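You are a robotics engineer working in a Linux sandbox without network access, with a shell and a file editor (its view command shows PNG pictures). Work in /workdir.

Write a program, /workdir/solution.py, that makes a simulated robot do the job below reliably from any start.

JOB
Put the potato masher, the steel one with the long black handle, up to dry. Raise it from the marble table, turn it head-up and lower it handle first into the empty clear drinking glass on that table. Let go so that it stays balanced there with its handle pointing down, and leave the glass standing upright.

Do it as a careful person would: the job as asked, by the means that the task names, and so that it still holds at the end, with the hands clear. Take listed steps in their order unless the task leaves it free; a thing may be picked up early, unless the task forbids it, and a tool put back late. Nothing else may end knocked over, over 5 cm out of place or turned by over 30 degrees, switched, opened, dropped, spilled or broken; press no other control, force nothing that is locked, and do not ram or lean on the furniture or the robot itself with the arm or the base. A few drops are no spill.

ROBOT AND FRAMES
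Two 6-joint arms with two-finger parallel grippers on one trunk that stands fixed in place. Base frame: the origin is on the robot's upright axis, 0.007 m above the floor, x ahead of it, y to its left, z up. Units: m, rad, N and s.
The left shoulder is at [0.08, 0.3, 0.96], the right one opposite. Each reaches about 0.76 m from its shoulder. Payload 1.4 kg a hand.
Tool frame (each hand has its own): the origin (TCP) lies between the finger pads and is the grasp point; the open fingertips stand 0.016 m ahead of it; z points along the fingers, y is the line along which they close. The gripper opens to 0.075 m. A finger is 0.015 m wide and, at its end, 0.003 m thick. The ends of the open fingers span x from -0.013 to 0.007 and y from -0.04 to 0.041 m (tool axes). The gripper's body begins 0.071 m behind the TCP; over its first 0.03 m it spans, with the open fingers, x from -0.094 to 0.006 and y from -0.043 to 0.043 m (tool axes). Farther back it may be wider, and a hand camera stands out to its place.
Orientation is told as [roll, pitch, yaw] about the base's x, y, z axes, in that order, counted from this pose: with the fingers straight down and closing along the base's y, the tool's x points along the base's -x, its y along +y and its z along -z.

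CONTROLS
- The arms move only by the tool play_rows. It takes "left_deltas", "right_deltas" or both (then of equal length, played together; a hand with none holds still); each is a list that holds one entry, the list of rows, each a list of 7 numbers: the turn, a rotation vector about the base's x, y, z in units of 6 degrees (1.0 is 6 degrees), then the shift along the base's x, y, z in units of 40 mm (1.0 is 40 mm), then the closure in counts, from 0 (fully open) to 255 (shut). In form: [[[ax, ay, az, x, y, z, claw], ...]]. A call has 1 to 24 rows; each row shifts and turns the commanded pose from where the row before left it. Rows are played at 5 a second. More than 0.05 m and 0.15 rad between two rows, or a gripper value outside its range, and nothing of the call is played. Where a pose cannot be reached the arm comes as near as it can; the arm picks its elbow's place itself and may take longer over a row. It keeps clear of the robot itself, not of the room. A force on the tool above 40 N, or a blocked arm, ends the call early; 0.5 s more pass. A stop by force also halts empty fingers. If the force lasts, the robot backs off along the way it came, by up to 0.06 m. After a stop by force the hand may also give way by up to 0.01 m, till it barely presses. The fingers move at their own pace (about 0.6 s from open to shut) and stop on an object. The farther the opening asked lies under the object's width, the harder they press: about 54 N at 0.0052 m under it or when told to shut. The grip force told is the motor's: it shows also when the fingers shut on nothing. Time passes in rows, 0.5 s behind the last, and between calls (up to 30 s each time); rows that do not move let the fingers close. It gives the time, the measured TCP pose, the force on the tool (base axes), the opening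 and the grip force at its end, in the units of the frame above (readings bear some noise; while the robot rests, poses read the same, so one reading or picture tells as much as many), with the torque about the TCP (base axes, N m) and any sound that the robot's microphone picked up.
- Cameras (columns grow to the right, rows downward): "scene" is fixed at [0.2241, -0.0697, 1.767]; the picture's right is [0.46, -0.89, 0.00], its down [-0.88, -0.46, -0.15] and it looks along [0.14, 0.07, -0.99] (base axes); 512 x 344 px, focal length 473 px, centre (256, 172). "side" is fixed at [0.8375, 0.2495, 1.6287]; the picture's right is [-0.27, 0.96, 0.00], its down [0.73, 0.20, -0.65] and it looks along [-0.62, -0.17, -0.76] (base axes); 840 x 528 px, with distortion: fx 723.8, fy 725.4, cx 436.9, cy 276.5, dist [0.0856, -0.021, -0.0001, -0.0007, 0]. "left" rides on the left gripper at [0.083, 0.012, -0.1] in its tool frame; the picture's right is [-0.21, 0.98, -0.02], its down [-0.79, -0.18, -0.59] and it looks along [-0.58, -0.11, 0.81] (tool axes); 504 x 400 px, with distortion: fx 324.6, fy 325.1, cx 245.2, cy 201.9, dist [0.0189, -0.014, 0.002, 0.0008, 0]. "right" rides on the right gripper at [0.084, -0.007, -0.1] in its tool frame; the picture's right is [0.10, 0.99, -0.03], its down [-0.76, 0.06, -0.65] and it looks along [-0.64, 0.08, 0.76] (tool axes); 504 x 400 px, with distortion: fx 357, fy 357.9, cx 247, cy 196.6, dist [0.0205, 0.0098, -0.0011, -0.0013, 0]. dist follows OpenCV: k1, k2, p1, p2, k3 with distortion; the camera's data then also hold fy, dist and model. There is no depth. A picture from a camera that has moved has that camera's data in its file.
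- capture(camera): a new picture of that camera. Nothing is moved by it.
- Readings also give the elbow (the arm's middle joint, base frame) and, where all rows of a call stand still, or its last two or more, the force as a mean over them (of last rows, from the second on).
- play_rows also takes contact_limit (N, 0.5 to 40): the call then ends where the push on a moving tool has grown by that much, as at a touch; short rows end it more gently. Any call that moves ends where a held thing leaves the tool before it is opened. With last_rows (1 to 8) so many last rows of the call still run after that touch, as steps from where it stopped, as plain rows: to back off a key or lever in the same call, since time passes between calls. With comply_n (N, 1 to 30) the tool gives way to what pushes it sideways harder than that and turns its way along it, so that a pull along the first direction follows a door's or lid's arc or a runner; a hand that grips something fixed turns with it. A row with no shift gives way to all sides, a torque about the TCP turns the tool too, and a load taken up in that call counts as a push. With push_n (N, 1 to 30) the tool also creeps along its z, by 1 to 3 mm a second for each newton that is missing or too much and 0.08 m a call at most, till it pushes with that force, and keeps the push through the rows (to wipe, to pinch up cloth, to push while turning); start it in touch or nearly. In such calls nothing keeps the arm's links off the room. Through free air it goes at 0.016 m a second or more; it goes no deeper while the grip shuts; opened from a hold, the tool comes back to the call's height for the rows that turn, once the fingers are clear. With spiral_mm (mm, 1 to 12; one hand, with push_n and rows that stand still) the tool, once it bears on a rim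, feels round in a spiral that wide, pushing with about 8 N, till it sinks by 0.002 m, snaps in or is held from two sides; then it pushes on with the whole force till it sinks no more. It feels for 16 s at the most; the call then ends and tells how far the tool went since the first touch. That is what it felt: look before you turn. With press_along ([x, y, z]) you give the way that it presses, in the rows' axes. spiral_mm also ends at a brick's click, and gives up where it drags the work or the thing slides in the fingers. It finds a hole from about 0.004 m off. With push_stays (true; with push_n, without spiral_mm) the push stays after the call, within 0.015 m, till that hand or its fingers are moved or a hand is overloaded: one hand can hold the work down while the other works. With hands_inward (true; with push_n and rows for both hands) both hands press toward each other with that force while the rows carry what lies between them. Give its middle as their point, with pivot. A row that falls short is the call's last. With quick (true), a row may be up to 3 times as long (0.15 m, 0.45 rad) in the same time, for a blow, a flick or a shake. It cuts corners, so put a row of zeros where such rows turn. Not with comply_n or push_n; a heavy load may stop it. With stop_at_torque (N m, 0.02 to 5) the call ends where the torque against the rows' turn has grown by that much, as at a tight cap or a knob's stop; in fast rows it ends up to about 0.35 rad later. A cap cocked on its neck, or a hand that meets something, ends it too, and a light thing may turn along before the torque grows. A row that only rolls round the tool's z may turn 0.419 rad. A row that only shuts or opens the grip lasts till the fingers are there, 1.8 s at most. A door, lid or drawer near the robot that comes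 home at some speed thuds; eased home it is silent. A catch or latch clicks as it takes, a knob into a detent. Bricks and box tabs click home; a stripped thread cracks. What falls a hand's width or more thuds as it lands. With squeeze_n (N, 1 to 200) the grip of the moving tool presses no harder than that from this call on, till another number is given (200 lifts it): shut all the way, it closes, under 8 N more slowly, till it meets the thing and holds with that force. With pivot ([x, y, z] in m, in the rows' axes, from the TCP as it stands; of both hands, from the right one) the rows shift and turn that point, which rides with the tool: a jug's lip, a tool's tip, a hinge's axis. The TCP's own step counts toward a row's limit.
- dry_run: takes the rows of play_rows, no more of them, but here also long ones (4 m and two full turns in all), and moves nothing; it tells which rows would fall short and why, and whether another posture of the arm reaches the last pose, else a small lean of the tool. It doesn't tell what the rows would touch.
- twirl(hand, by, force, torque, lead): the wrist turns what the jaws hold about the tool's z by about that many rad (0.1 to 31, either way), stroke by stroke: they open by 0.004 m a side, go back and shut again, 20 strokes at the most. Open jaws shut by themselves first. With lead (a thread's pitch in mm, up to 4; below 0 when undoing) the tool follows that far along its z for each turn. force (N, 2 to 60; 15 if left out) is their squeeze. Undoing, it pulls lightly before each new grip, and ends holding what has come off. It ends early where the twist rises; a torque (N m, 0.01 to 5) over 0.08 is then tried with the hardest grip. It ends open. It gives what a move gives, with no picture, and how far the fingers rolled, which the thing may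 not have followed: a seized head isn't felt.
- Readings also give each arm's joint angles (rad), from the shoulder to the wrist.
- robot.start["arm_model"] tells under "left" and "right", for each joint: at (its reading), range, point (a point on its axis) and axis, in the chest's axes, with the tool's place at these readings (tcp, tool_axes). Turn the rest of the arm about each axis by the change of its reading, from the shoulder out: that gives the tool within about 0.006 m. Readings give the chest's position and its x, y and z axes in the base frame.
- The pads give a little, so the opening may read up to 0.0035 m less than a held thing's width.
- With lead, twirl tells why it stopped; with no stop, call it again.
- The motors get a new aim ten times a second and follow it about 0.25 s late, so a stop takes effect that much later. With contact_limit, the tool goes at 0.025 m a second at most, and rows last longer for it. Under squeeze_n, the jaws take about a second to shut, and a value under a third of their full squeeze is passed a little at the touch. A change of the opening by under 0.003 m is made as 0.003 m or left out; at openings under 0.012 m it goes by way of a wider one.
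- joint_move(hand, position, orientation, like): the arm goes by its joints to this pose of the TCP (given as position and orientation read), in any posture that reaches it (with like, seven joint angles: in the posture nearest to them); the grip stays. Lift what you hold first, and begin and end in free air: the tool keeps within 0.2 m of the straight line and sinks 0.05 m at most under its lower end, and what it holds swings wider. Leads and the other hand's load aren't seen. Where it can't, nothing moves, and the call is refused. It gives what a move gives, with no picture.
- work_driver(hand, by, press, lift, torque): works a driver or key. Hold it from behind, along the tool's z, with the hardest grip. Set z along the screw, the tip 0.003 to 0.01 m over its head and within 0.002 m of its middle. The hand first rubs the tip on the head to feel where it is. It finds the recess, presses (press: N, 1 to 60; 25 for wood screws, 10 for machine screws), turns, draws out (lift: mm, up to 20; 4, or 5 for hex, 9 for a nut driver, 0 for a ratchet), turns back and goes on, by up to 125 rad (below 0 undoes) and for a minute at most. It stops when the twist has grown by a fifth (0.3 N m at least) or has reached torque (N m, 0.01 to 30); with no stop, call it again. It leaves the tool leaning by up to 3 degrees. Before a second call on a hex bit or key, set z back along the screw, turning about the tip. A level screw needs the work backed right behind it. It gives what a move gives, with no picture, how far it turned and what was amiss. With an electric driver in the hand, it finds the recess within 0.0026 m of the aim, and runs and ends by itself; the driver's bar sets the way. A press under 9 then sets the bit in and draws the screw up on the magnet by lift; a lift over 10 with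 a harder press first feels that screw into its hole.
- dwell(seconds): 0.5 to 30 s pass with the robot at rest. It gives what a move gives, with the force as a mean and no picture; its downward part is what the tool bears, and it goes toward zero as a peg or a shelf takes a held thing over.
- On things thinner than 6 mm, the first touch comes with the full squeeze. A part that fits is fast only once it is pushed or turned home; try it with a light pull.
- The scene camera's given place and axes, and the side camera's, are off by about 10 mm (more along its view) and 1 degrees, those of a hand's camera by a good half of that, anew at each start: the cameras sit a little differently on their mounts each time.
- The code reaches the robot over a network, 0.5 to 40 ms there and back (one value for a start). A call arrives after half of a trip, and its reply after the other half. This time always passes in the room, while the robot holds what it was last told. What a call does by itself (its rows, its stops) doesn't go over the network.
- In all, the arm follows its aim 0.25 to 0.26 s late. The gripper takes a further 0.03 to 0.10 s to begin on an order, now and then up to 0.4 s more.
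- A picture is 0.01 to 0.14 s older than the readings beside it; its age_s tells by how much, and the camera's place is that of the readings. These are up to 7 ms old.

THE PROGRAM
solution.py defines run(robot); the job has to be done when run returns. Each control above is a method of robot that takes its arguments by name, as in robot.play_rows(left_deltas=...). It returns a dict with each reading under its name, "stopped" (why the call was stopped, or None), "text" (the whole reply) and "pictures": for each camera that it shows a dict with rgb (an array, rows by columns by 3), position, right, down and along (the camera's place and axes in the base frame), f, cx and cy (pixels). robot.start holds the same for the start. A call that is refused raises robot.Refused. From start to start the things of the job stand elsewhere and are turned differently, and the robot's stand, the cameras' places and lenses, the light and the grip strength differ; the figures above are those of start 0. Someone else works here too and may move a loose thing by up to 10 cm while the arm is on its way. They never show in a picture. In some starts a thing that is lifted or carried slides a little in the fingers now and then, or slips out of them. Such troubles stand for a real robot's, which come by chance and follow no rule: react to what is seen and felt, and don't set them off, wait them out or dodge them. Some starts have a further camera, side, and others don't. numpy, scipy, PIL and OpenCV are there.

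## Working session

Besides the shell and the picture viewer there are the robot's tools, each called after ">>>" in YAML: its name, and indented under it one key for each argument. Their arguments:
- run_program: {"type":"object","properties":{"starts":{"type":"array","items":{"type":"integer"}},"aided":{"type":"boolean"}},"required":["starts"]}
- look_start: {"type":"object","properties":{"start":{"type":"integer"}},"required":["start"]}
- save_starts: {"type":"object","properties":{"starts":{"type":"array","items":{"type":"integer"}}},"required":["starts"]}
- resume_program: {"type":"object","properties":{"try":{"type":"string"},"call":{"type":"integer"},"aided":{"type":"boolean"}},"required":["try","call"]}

Start 0 reads:
clock: 0.0
left_position: [0.3962, 0.2992, 0.8847]
left_orientation: [0.005, 0.002, -0.01]
left_contact_force: [-0.6, 0.2, 0.7]
left_ft_torque: [-0.01, -0.04, 0.0]
left_width: 0.075
left_finger_force: 0.0
left_joint angles: [0.005, 0.466, 0.0, 1.628, 1.047, 1.576, -0.005]
left_elbow: [0.199, 0.299, 1.1961]
right_position: [0.3933, -0.3019, 0.8841]
right_orientation: [-0.007, 0.016, 0.004]
right_contact_force: [-0.4, 0.2, 1.0]
right_ft_torque: [0.01, -0.02, 0.01]
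right_width: 0.075
right_finger_force: 0.0
right_joint angles: [-0.002, 0.469, 0.0, 1.63, 1.058, 1.578, -0.005]
right_elbow: [0.199, -0.3, 1.1959]
chest position: [-0.0001, 0.0, 0.9601]
chest axes: [[1.0, 0.0, 0.0], [0.0, 1.0, 0.0], [0.0, 0.0, 1.0]]
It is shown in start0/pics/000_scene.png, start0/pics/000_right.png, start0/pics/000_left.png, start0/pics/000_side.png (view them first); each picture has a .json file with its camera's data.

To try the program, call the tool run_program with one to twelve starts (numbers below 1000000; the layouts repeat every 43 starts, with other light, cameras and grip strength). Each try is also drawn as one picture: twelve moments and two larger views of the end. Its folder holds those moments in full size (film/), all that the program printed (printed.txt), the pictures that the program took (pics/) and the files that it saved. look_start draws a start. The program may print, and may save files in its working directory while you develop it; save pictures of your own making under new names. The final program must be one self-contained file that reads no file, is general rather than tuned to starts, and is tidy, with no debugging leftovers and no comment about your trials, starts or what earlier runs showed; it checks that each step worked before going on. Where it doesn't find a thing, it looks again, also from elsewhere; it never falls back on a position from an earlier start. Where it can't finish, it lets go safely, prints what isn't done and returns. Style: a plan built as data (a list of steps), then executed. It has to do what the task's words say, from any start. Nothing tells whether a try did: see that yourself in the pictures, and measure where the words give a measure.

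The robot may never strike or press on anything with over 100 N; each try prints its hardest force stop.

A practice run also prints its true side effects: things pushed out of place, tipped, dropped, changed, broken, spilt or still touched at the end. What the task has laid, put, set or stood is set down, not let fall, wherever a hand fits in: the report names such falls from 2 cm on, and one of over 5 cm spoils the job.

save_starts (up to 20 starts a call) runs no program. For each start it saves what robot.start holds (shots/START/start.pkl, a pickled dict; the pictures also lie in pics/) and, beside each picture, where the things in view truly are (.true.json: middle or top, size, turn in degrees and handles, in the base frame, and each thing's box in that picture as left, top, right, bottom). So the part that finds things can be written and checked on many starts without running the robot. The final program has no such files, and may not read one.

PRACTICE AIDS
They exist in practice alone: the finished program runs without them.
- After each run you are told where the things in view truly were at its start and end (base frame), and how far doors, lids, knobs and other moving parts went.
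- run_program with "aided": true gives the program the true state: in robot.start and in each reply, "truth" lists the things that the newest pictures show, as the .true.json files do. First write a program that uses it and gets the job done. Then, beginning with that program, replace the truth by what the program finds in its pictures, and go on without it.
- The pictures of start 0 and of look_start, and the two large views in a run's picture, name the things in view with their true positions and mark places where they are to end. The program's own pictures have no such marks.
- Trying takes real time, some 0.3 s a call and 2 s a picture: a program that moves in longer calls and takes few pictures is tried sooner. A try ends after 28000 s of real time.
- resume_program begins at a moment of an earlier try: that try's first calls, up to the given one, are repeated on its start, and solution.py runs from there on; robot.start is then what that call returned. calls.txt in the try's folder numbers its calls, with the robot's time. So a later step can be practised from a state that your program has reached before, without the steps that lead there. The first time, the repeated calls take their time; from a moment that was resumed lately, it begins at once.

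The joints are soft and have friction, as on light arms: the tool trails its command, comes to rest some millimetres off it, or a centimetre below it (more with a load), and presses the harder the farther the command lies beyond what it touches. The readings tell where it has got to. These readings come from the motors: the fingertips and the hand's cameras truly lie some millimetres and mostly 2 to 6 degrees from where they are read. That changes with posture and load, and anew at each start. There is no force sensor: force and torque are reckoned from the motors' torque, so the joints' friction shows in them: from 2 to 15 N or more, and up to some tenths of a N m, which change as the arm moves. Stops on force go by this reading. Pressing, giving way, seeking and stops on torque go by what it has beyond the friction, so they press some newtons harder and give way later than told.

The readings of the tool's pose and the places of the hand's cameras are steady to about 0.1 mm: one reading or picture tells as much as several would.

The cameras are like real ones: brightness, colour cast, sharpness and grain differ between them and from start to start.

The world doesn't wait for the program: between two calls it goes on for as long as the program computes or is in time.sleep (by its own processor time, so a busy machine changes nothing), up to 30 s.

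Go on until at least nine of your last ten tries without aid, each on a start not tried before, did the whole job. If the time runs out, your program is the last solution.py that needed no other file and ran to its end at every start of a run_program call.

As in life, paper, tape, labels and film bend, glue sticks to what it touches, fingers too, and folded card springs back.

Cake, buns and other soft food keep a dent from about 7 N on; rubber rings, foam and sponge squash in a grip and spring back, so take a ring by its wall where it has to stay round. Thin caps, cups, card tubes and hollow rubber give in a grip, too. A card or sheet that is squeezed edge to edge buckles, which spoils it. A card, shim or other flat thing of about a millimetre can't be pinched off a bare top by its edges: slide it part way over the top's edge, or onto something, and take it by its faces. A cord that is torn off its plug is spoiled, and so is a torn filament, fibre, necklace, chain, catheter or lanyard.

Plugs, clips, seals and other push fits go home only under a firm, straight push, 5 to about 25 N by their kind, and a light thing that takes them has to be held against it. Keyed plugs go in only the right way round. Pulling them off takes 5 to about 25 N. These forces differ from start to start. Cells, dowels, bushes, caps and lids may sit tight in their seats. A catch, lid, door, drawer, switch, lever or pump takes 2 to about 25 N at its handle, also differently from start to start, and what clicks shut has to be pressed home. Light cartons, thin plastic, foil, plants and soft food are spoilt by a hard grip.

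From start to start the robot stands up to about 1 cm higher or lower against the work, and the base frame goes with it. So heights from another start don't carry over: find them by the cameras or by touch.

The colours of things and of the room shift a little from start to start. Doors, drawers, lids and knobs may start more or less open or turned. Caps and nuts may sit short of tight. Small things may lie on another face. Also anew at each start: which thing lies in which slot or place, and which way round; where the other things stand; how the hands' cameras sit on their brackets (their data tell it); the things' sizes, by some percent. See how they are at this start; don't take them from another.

```bash
cd /workdir; ls -laR . | head -50; cat start0/pics/*.json; nproc; python3 -c "import cv2, scipy, numpy; print(cv2.__version__, scipy.__version__, numpy.__version__)"
```

```text
.:
total 16
drwxr-xr-x  4 agent agent 4096 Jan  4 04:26 .
drwxr-xr-x 22 root  root  4096 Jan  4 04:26 ..
drwxr-xr-x  2 agent agent 4096 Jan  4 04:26 pics
drwxr-xr-x  3 agent agent 4096 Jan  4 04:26 start0

./pics:
total 8
drwxr-xr-x 2 agent agent 4096 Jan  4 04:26 .
drwxr-xr-x 4 agent agent 4096 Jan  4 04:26 ..

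./start0:
total 12
drwxr-xr-x 3 agent agent 4096 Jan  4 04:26 .
drwxr-xr-x 4 agent agent 4096 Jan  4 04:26 ..
drwxr-xr-x 2 agent agent 4096 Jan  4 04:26 pics

./start0/pics:
total 1412
drwxr-xr-x 2 agent agent   4096 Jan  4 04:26 .
drwxr-xr-x 3 agent agent   4096 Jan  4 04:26 ..
-rw-r--r-- 1 agent agent    270 Jan  1  1970 000_left.json
-rw-r--r-- 1 agent agent 230742 Jan  1  1970 000_left.png
-rw-r--r-- 1 agent agent    278 Jan  1  1970 000_right.json
-rw-r--r-- 1 agent agent 298570 Jan  1  1970 000_right.png
-rw-r--r-- 1 agent agent    195 Jan  1  1970 000_scene.json
-rw-r--r-- 1 agent agent 275985 Jan  1  1970 000_scene.png
-rw-r--r-- 1 agent agent    276 Jan  1  1970 000_side.json
-rw-r--r-- 1 agent agent 608839 Jan  1  1970 000_side.png
{"position": [0.313, 0.311, 0.984], "right": [0.2167, 0.9759, 0.023], "down": [0.7866, -0.1885, 0.5881], "along": [0.5783, -0.1094, -0.8085], "f": 324.6, "cx": 245.2, "cy": 201.9, "fy": 325.1, "dist": [0.0189, -0.014, 0.002, 0.0008, 0], "model": "radial", "age_s": 0.03}{"position": [0.3106, -0.3084, 0.9853], "right": [-0.1019, 0.9946, 0.0217], "down": [0.7694, 0.0649, 0.6354], "along": [0.6306, 0.0814, -0.7719], "f": 357.0, "cx": 247.0, "cy": 196.6, "fy": 357.9, "dist": [0.0205, 0.0098, -0.0011, -0.0013, 0], "model": "radial", "age_s": 0.021}{"position": [0.2241, -0.0697, 1.767], "right": [0.4637, -0.886, 0.0], "down": [-0.8754, -0.4581, -0.1547], "along": [0.137, 0.0717, -0.988], "f": 472.6, "cx": 256.0, "cy": 172.0, "age_s": 0.051}{"position": [0.8375, 0.2495, 1.6287], "right": [-0.2655, 0.9641, 0.0], "down": [0.7347, 0.2023, -0.6476], "along": [-0.6243, -0.1719, -0.762], "f": 723.8, "cx": 436.9, "cy": 276.5, "fy": 725.4, "dist": [0.0856, -0.021, -0.0001, -0.0007, 0], "model": "radial", "age_s": 0.099}2
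4.12.0 1.16.1 2.3.5
```

View /workdir/start0/pics/000_scene.png

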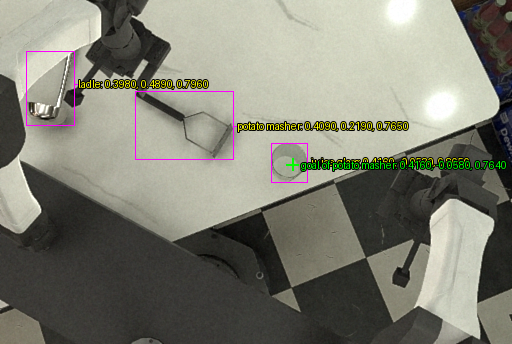

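View /workdir/start0/pics/000_side.png

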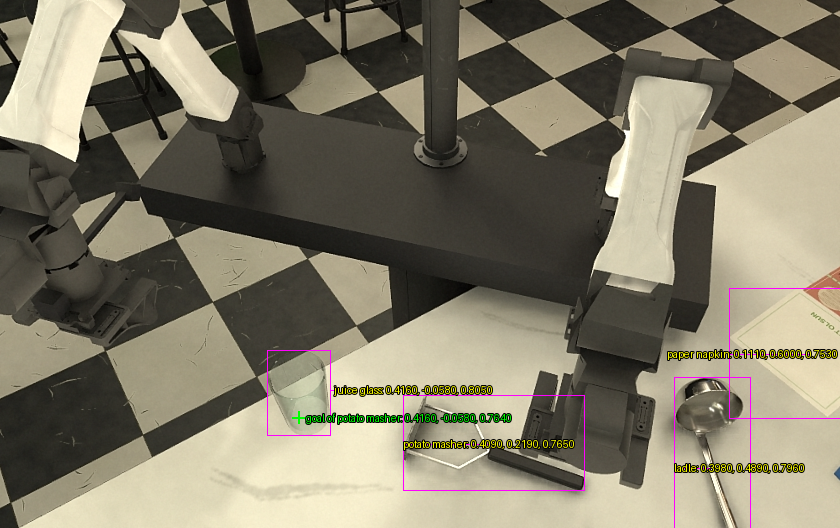

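View /workdir/start0/pics/000_left.png

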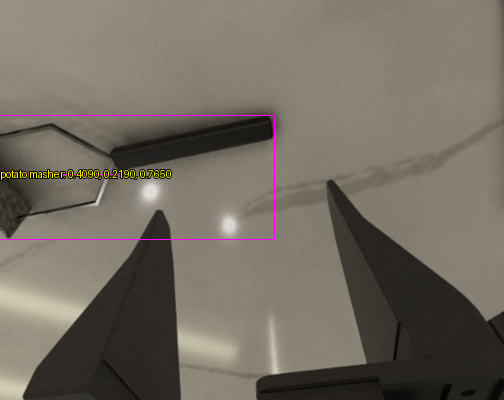

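View /workdir/start0/pics/000_right.png

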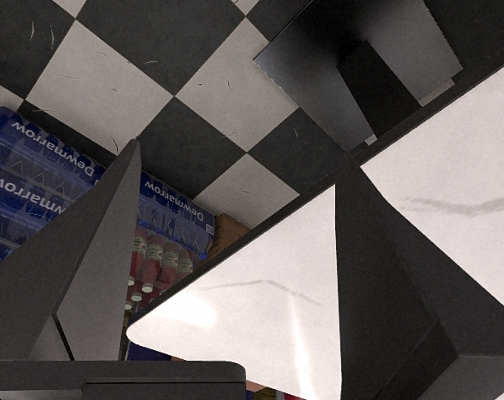

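>>> save_starts:
  starts: [0,1,2,3,4,5,6,7,8,9,10,11,12,13,14,15,16,17,18,19]

```text
shots/0: start.pkl, pics/000_scene.true.json, pics/000_right.true.json, pics/000_left.true.json, pics/000_side.true.json
shots/1: start.pkl, pics/000_scene.true.json, pics/000_right.true.json, pics/000_left.true.json, pics/000_side.true.json
shots/2: start.pkl, pics/000_scene.true.json, pics/000_right.true.json, pics/000_left.true.json, pics/000_side.true.json
shots/3: start.pkl, pics/000_scene.true.json, pics/000_right.true.json, pics/000_left.true.json, pics/000_side.true.json
shots/4: start.pkl, pics/000_scene.true.json, pics/000_right.true.json, pics/000_left.true.json, pics/000_side.true.json
shots/5: start.pkl, pics/000_scene.true.json, pics/000_right.true.json, pics/000_left.true.json, pics/000_side.true.json
shots/6: start.pkl, pics/000_scene.true.json, pics/000_right.true.json, pics/000_left.true.json, pics/000_side.true.json
shots/7: start.pkl, pics/000_scene.true.json, pics/000_right.true.json, pics/000_left.true.json, pics/000_side.true.json
shots/8: start.pkl, pics/000_scene.true.json, pics/000_right.true.json, pics/000_left.true.json, pics/000_side.true.json
shots/9: start.pkl, pics/000_scene.true.json, pics/000_right.true.json, pics/000_left.true.json, pics/000_side.true.json
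shots/10: start.pkl, pics/000_scene.true.json, pics/000_right.true.json, pics/000_left.true.json, pics/000_side.true.json
shots/11: start.pkl, pics/000_scene.true.json, pics/000_right.true.json, pics/000_left.true.json, pics/000_side.true.json
shots/12: start.pkl, pics/000_scene.true.json, pics/000_right.true.json, pics/000_left.true.json, pics/000_side.true.json
shots/13: start.pkl, pics/000_scene.true.json, pics/000_right.true.json, pics/000_left.true.json, pics/000_side.true.json
shots/14: start.pkl, pics/000_scene.true.json, pics/000_right.true.json, pics/000_left.true.json, pics/000_side.true.json
shots/15: start.pkl, pics/000_scene.true.json, pics/000_right.true.json, pics/000_left.true.json, pics/000_side.true.json
shots/16: start.pkl, pics/000_scene.true.json, pics/000_right.true.json, pics/000_left.true.json, pics/000_side.true.json
shots/17: start.pkl, pics/000_scene.true.json, pics/000_right.true.json, pics/000_left.true.json, pics/000_side.true.json
shots/18: start.pkl, pics/000_scene.true.json, pics/000_right.true.json, pics/000_left.true.json, pics/000_side.true.json
shots/19: start.pkl, pics/000_scene.true.json, pics/000_right.true.json, pics/000_left.true.json, pics/000_side.true.json
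```

```bash
cd /workdir; ls shots/0 shots/0/pics; for f in shots/0/pics/*.true.json; do echo $f; cat $f; echo; done; python3 -c "
import pickle
d=pickle.load(open('shots/0/start.pkl','rb'))
for k,v in d.items():
    if k=='pictures':
        for c,p in v.items(): print(c,{a:(b if a!='rgb' else b.shape) for a,b in p.items()})
    else: print(k,':',v)
"
```

```text
shots/0:
pics
start.pkl

shots/0/pics:
000_left.json
000_left.png
000_left.true.json
000_right.json
000_right.png
000_right.true.json
000_scene.json
000_scene.png
000_scene.true.json
000_side.json
000_side.png
000_side.true.json
shots/0/pics/000_left.true.json
{"time_s": 0.0, "things": [{"name": "potato masher", "centre": [0.409, 0.219, 0.765], "size": [0.259, 0.08, 0.04], "yaw": -93.0, "tilt": 4, "foot_top_z": [0.737, 0.793], "handles": [[0.41, 0.252, 0.763]], "box": [-16, 115, 274, 239]}, {"name": "juice glass", "centre": [0.416, -0.058, 0.805], "size": [0.072, 0.068, 0.105], "yaw": -179.0, "tilt": 0, "foot_top_z": [0.753, 0.858]}, {"name": "ladle", "centre": [0.398, 0.489, 0.796], "size": [0.309, 0.082, 0.087], "yaw": -162.0, "tilt": 0, "foot_top_z": [0.753, 0.84], "handles": [[0.452, 0.505, 0.77]]}, {"name": "paper napkin", "centre": [0.111, 0.6, 0.753], "corners": [[0.125, 0.488, 0.753], [0.223, 0.614, 0.753], [0.097, 0.712, 0.754], [-0.001, 0.586, 0.753]], "top_z": 0.754, "own_corners": [[0.097, 0.712, 0.754], [-0.001, 0.586, 0.753], [0.125, 0.488, 0.753], [0.223, 0.614, 0.753]], "lies_open": 1.0}]}
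shots/0/pics/000_right.true.json
{"time_s": 0.0, "things": [{"name": "potato masher", "centre": [0.409, 0.219, 0.765], "size": [0.259, 0.08, 0.04], "yaw": -93.0, "tilt": 4, "foot_top_z": [0.737, 0.793], "handles": [[0.41, 0.252, 0.763]]}, {"name": "juice glass", "centre": [0.416, -0.058, 0.805], "size": [0.072, 0.068, 0.105], "yaw": -179.0, "tilt": 0, "foot_top_z": [0.753, 0.858]}, {"name": "ladle", "centre": [0.398, 0.489, 0.796], "size": [0.309, 0.082, 0.087], "yaw": -162.0, "tilt": 0, "foot_top_z": [0.753, 0.84], "handles": [[0.452, 0.505, 0.77]]}, {"name": "paper napkin", "centre": [0.111, 0.6, 0.753], "corners": [[0.125, 0.488, 0.753], [0.223, 0.614, 0.753], [0.097, 0.712, 0.754], [-0.001, 0.586, 0.753]], "top_z": 0.754, "own_corners": [[0.097, 0.712, 0.754], [-0.001, 0.586, 0.753], [0.125, 0.488, 0.753], [0.223, 0.614, 0.753]], "lies_open": 1.0}]}
shots/0/pics/000_scene.true.json
{"time_s": 0.0, "things": [{"name": "potato masher", "centre": [0.409, 0.219, 0.765], "size": [0.259, 0.08, 0.04], "yaw": -93.0, "tilt": 4, "foot_top_z": [0.737, 0.793], "handles": [[0.41, 0.252, 0.763]], "box": [135, 91, 233, 159]}, {"name": "juice glass", "centre": [0.416, -0.058, 0.805], "size": [0.072, 0.068, 0.105], "yaw": -179.0, "tilt": 0, "foot_top_z": [0.753, 0.858], "box": [271, 143, 307, 182]}, {"name": "ladle", "centre": [0.398, 0.489, 0.796], "size": [0.309, 0.082, 0.087], "yaw": -162.0, "tilt": 0, "foot_top_z": [0.753, 0.84], "handles": [[0.452, 0.505, 0.77]], "box": [26, 51, 74, 125]}, {"name": "paper napkin", "centre": [0.111, 0.6, 0.753], "corners": [[0.125, 0.488, 0.753], [0.223, 0.614, 0.753], [0.097, 0.712, 0.754], [-0.001, 0.586, 0.753]], "top_z": 0.754, "own_corners": [[0.097, 0.712, 0.754], [-0.001, 0.586, 0.753], [0.125, 0.488, 0.753], [0.223, 0.614, 0.753]], "lies_open":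 1.0}]}
shots/0/pics/000_side.true.json
{"time_s": 0.0, "things": [{"name": "potato masher", "centre": [0.409, 0.219, 0.765], "size": [0.259, 0.08, 0.04], "yaw": -93.0, "tilt": 4, "foot_top_z": [0.737, 0.793], "handles": [[0.41, 0.252, 0.763]], "box": [403, 395, 584, 490]}, {"name": "juice glass", "centre": [0.416, -0.058, 0.805], "size": [0.072, 0.068, 0.105], "yaw": -179.0, "tilt": 0, "foot_top_z": [0.753, 0.858], "box": [267, 350, 330, 435]}, {"name": "ladle", "centre": [0.398, 0.489, 0.796], "size": [0.309, 0.082, 0.087], "yaw": -162.0, "tilt": 0, "foot_top_z": [0.753, 0.84], "handles": [[0.452, 0.505, 0.77]], "box": [674, 377, 750, 558]}, {"name": "paper napkin", "centre": [0.111, 0.6, 0.753], "corners": [[0.125, 0.488, 0.753], [0.223, 0.614, 0.753], [0.097, 0.712, 0.754], [-0.001, 0.586, 0.753]], "top_z": 0.754, "own_corners": [[0.097, 0.712, 0.754], [-0.001, 0.586, 0.753], [0.125, 0.488, 0.753], [0.223, 0.614, 0.753]], "lies_open": 1.0, "box": [729, 288, 888, 418]}]}
stopped : None
text : clock: 0.0
left_position: [0.3962, 0.2992, 0.8847]
left_orientation: [0.005, 0.002, -0.01]
left_contact_force: [-0.6, 0.2, 0.7]
left_ft_torque: [-0.01, -0.04, 0.0]
left_width: 0.075
left_finger_force: 0.0
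left_joint angles: [0.005, 0.466, 0.0, 1.628, 1.047, 1.576, -0.005]
left_elbow: [0.199, 0.299, 1.1961]
right_position: [0.3933, -0.3019, 0.8841]
right_orientation: [-0.007, 0.016, 0.004]
right_contact_force: [-0.4, 0.2, 1.0]
right_ft_torque: [0.01, -0.02, 0.01]
right_width: 0.075
right_finger_force: 0.0
right_joint angles: [-0.002, 0.469, 0.0, 1.63, 1.058, 1.578, -0.005]
right_elbow: [0.199, -0.3, 1.1959]
chest position: [-0.0001, 0.0, 0.9601]
chest axes: [[1.0, 0.0, 0.0], [0.0, 1.0, 0.0], [0.0, 0.0, 1.0]]
clock : 0.0
left_position : [0.3962, 0.2992, 0.8847]
left_orientation : [0.005, 0.002, -0.01]
left_contact_force : [-0.6, 0.2, 0.7]
left_ft_torque : [-0.01, -0.04, 0.0]
left_width : 0.075
left_finger_force : 0.0
left_joint angles : [0.005, 0.466, 0.0, 1.628, 1.047, 1.576, -0.005]
left_elbow : [0.199, 0.299, 1.1961]
right_position : [0.3933, -0.3019, 0.8841]
right_orientation : [-0.007, 0.016, 0.004]
right_contact_force : [-0.4, 0.2, 1.0]
right_ft_torque : [0.01, -0.02, 0.01]
right_width : 0.075
right_finger_force : 0.0
right_joint angles : [-0.002, 0.469, 0.0, 1.63, 1.058, 1.578, -0.005]
right_elbow : [0.199, -0.3, 1.1959]
chest position : [-0.0001, 0.0, 0.9601]
chest axes : [[1.0, 0.0, 0.0], [0.0, 1.0, 0.0], [0.0, 0.0, 1.0]]
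scene {'position': array([ 0.2241, -0.0697,  1.767 ]), 'right': array([ 0.4637, -0.886 ,  0.    ]), 'down': array([-0.8754, -0.4581, -0.1547]), 'along': array([ 0.137 ,  0.0717, -0.988 ]), 'f': 472.6, 'cx': 256.0, 'cy': 172.0, 'age_s': 0.051, 'rgb': (344, 512, 3)}
right {'position': array([ 0.3106, -0.3084,  0.9853]), 'right': array([-0.1019,  0.9946,  0.0217]), 'down': array([0.7694, 0.0649, 0.6354]), 'along': array([ 0.6306,  0.0814, -0.7719]), 'f': 357.0, 'cx': 247.0, 'cy': 196.6, 'fy': 357.9, 'dist': array([ 0.0205,  0.0098, -0.0011, -0.0013,  0.    ]), 'model': 'radial', 'age_s': 0.021, 'rgb': (400, 504, 3)}
left {'position': array([0.313, 0.311, 0.984]), 'right': array([0.2167, 0.9759, 0.023 ]), 'down': array([ 0.7866, -0.1885,  0.5881]), 'along': array([ 0.5783, -0.1094, -0.8085]), 'f': 324.6, 'cx': 245.2, 'cy': 201.9, 'fy': 325.1, 'dist': array([ 0.0189, -0.014 ,  0.002 ,  0.0008,  0.    ]), 'model': 'radial', 'age_s': 0.03, 'rgb': (400, 504, 3)}
side {'position': array([0.8375, 0.2495, 1.6287]), 'right': array([-0.2655,  0.9641,  0.    ]), 'down': array([ 0.7347,  0.2023, -0.6476]), 'along': array([-0.6243, -0.1719, -0.762 ]), 'f': 723.8, 'cx': 436.9, 'cy': 276.5, 'fy': 725.4, 'dist': array([ 0.0856, -0.021 , -0.0001, -0.0007,  0.    ]), 'model': 'radial', 'age_s': 0.099, 'rgb': (528, 840, 3)}
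arm_model : {'left': {'at': [0.00593, 0.46653, 0.0, 1.62909, 1.0479, 1.57656, -0.00524], 'range': [[-2.58309, 3.01942], [-1.53589, 2.05949], [0.0, 0.0], [0.03491, 3.05433], [-1.53589, 1.53589], [0.03491, 3.10669], [-2.05949, 2.05949]], 'point': [[0.06, 0.3, -0.0409], [0.08, 0.2999, 0.0], [0.08, 0.2999, 0.0], [0.1987, 0.2991, 0.2358], [0.4408, 0.2977, 0.165], [0.4802, 0.2975, 0.0909], [0.4406, 0.2979, 0.0557]], 'axis': [[0.0, 0.0, -1.0], [0.006, 1.0, 0.0], [0.0, 0.0, 0.0], [0.006, 1.0, 0.0], [0.006, 1.0, 0.0], [1.0, -0.006, -0.0018], [0.0018, -0.0058, 1.0]], 'slides': [False, False, False, False, False, False, False], 'tcp': [0.3964, 0.2992, -0.0752], 'tool_axes': [[-0.9999, 0.0112, 0.0018], [0.0112, 0.9999, 0.0058], [-0.0018, 0.0058, -1.0]]}, 'right': {'at': [-0.00105, 0.4688, 0.0, 1.63084, 1.05715, 1.57848, -0.00524], 'range': [[-2.58309, 3.01942], [-1.53589, 2.05949], [0.0, 0.0], [0.03491, 3.05433], [-1.53589, 1.53589], [0.03491, 3.10669], [-2.05949, 2.05949]], 'point': [[0.06, -0.3, -0.0409], [0.08, -0.3, 0.0], [0.08, -0.3, 0.0], [0.1993, -0.3001, 0.2355], [0.4411, -0.3004, 0.1637], [0.4794, -0.3005, 0.0891], [0.4394, -0.3007, 0.0544]], 'axis': [[0.0, 0.0, 1.0], [0.0011, 1.0, 0.0], [0.0, 0.0, 0.0], [0.0011, 1.0, 0.0], [0.0011, 1.0, 0.0], [-0.9999, 0.0011, 0.0152], [-0.0152, -0.0076, -0.9999]], 'slides': [False, False, False, False, False, False, False], 'tcp': [0.3934, -0.3019, -0.0759], 'tool_axes': [[-0.9999, -0.0042, 0.0153], [-0.0043, 1.0, -0.0075], [-0.0152, -0.0076, -0.9999]]}}
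```

>>> save_starts:
  starts: [20,21,22,23,24,25,26,27,28,29,30,31,32]

```text
shots/20: start.pkl, pics/000_scene.true.json, pics/000_right.true.json, pics/000_left.true.json, pics/000_side.true.json
shots/21: start.pkl, pics/000_scene.true.json, pics/000_right.true.json, pics/000_left.true.json, pics/000_side.true.json
shots/22: start.pkl, pics/000_scene.true.json, pics/000_right.true.json, pics/000_left.true.json, pics/000_side.true.json
shots/23: start.pkl, pics/000_scene.true.json, pics/000_right.true.json, pics/000_left.true.json, pics/000_side.true.json
shots/24: start.pkl, pics/000_scene.true.json, pics/000_right.true.json, pics/000_left.true.json, pics/000_side.true.json
shots/25: start.pkl, pics/000_scene.true.json, pics/000_right.true.json, pics/000_left.true.json, pics/000_side.true.json
shots/26: start.pkl, pics/000_scene.true.json, pics/000_right.true.json, pics/000_left.true.json, pics/000_side.true.json
shots/27: start.pkl, pics/000_scene.true.json, pics/000_right.true.json, pics/000_left.true.json, pics/000_side.true.json
shots/28: start.pkl, pics/000_scene.true.json, pics/000_right.true.json, pics/000_left.true.json, pics/000_side.true.json
shots/29: start.pkl, pics/000_scene.true.json, pics/000_right.true.json, pics/000_left.true.json, pics/000_side.true.json
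shots/30: start.pkl, pics/000_scene.true.json, pics/000_right.true.json, pics/000_left.true.json, pics/000_side.true.json
shots/31: start.pkl, pics/000_scene.true.json, pics/000_right.true.json, pics/000_left.true.json, pics/000_side.true.json
shots/32: start.pkl, pics/000_scene.true.json, pics/000_right.true.json, pics/000_left.true.json, pics/000_side.true.json
```

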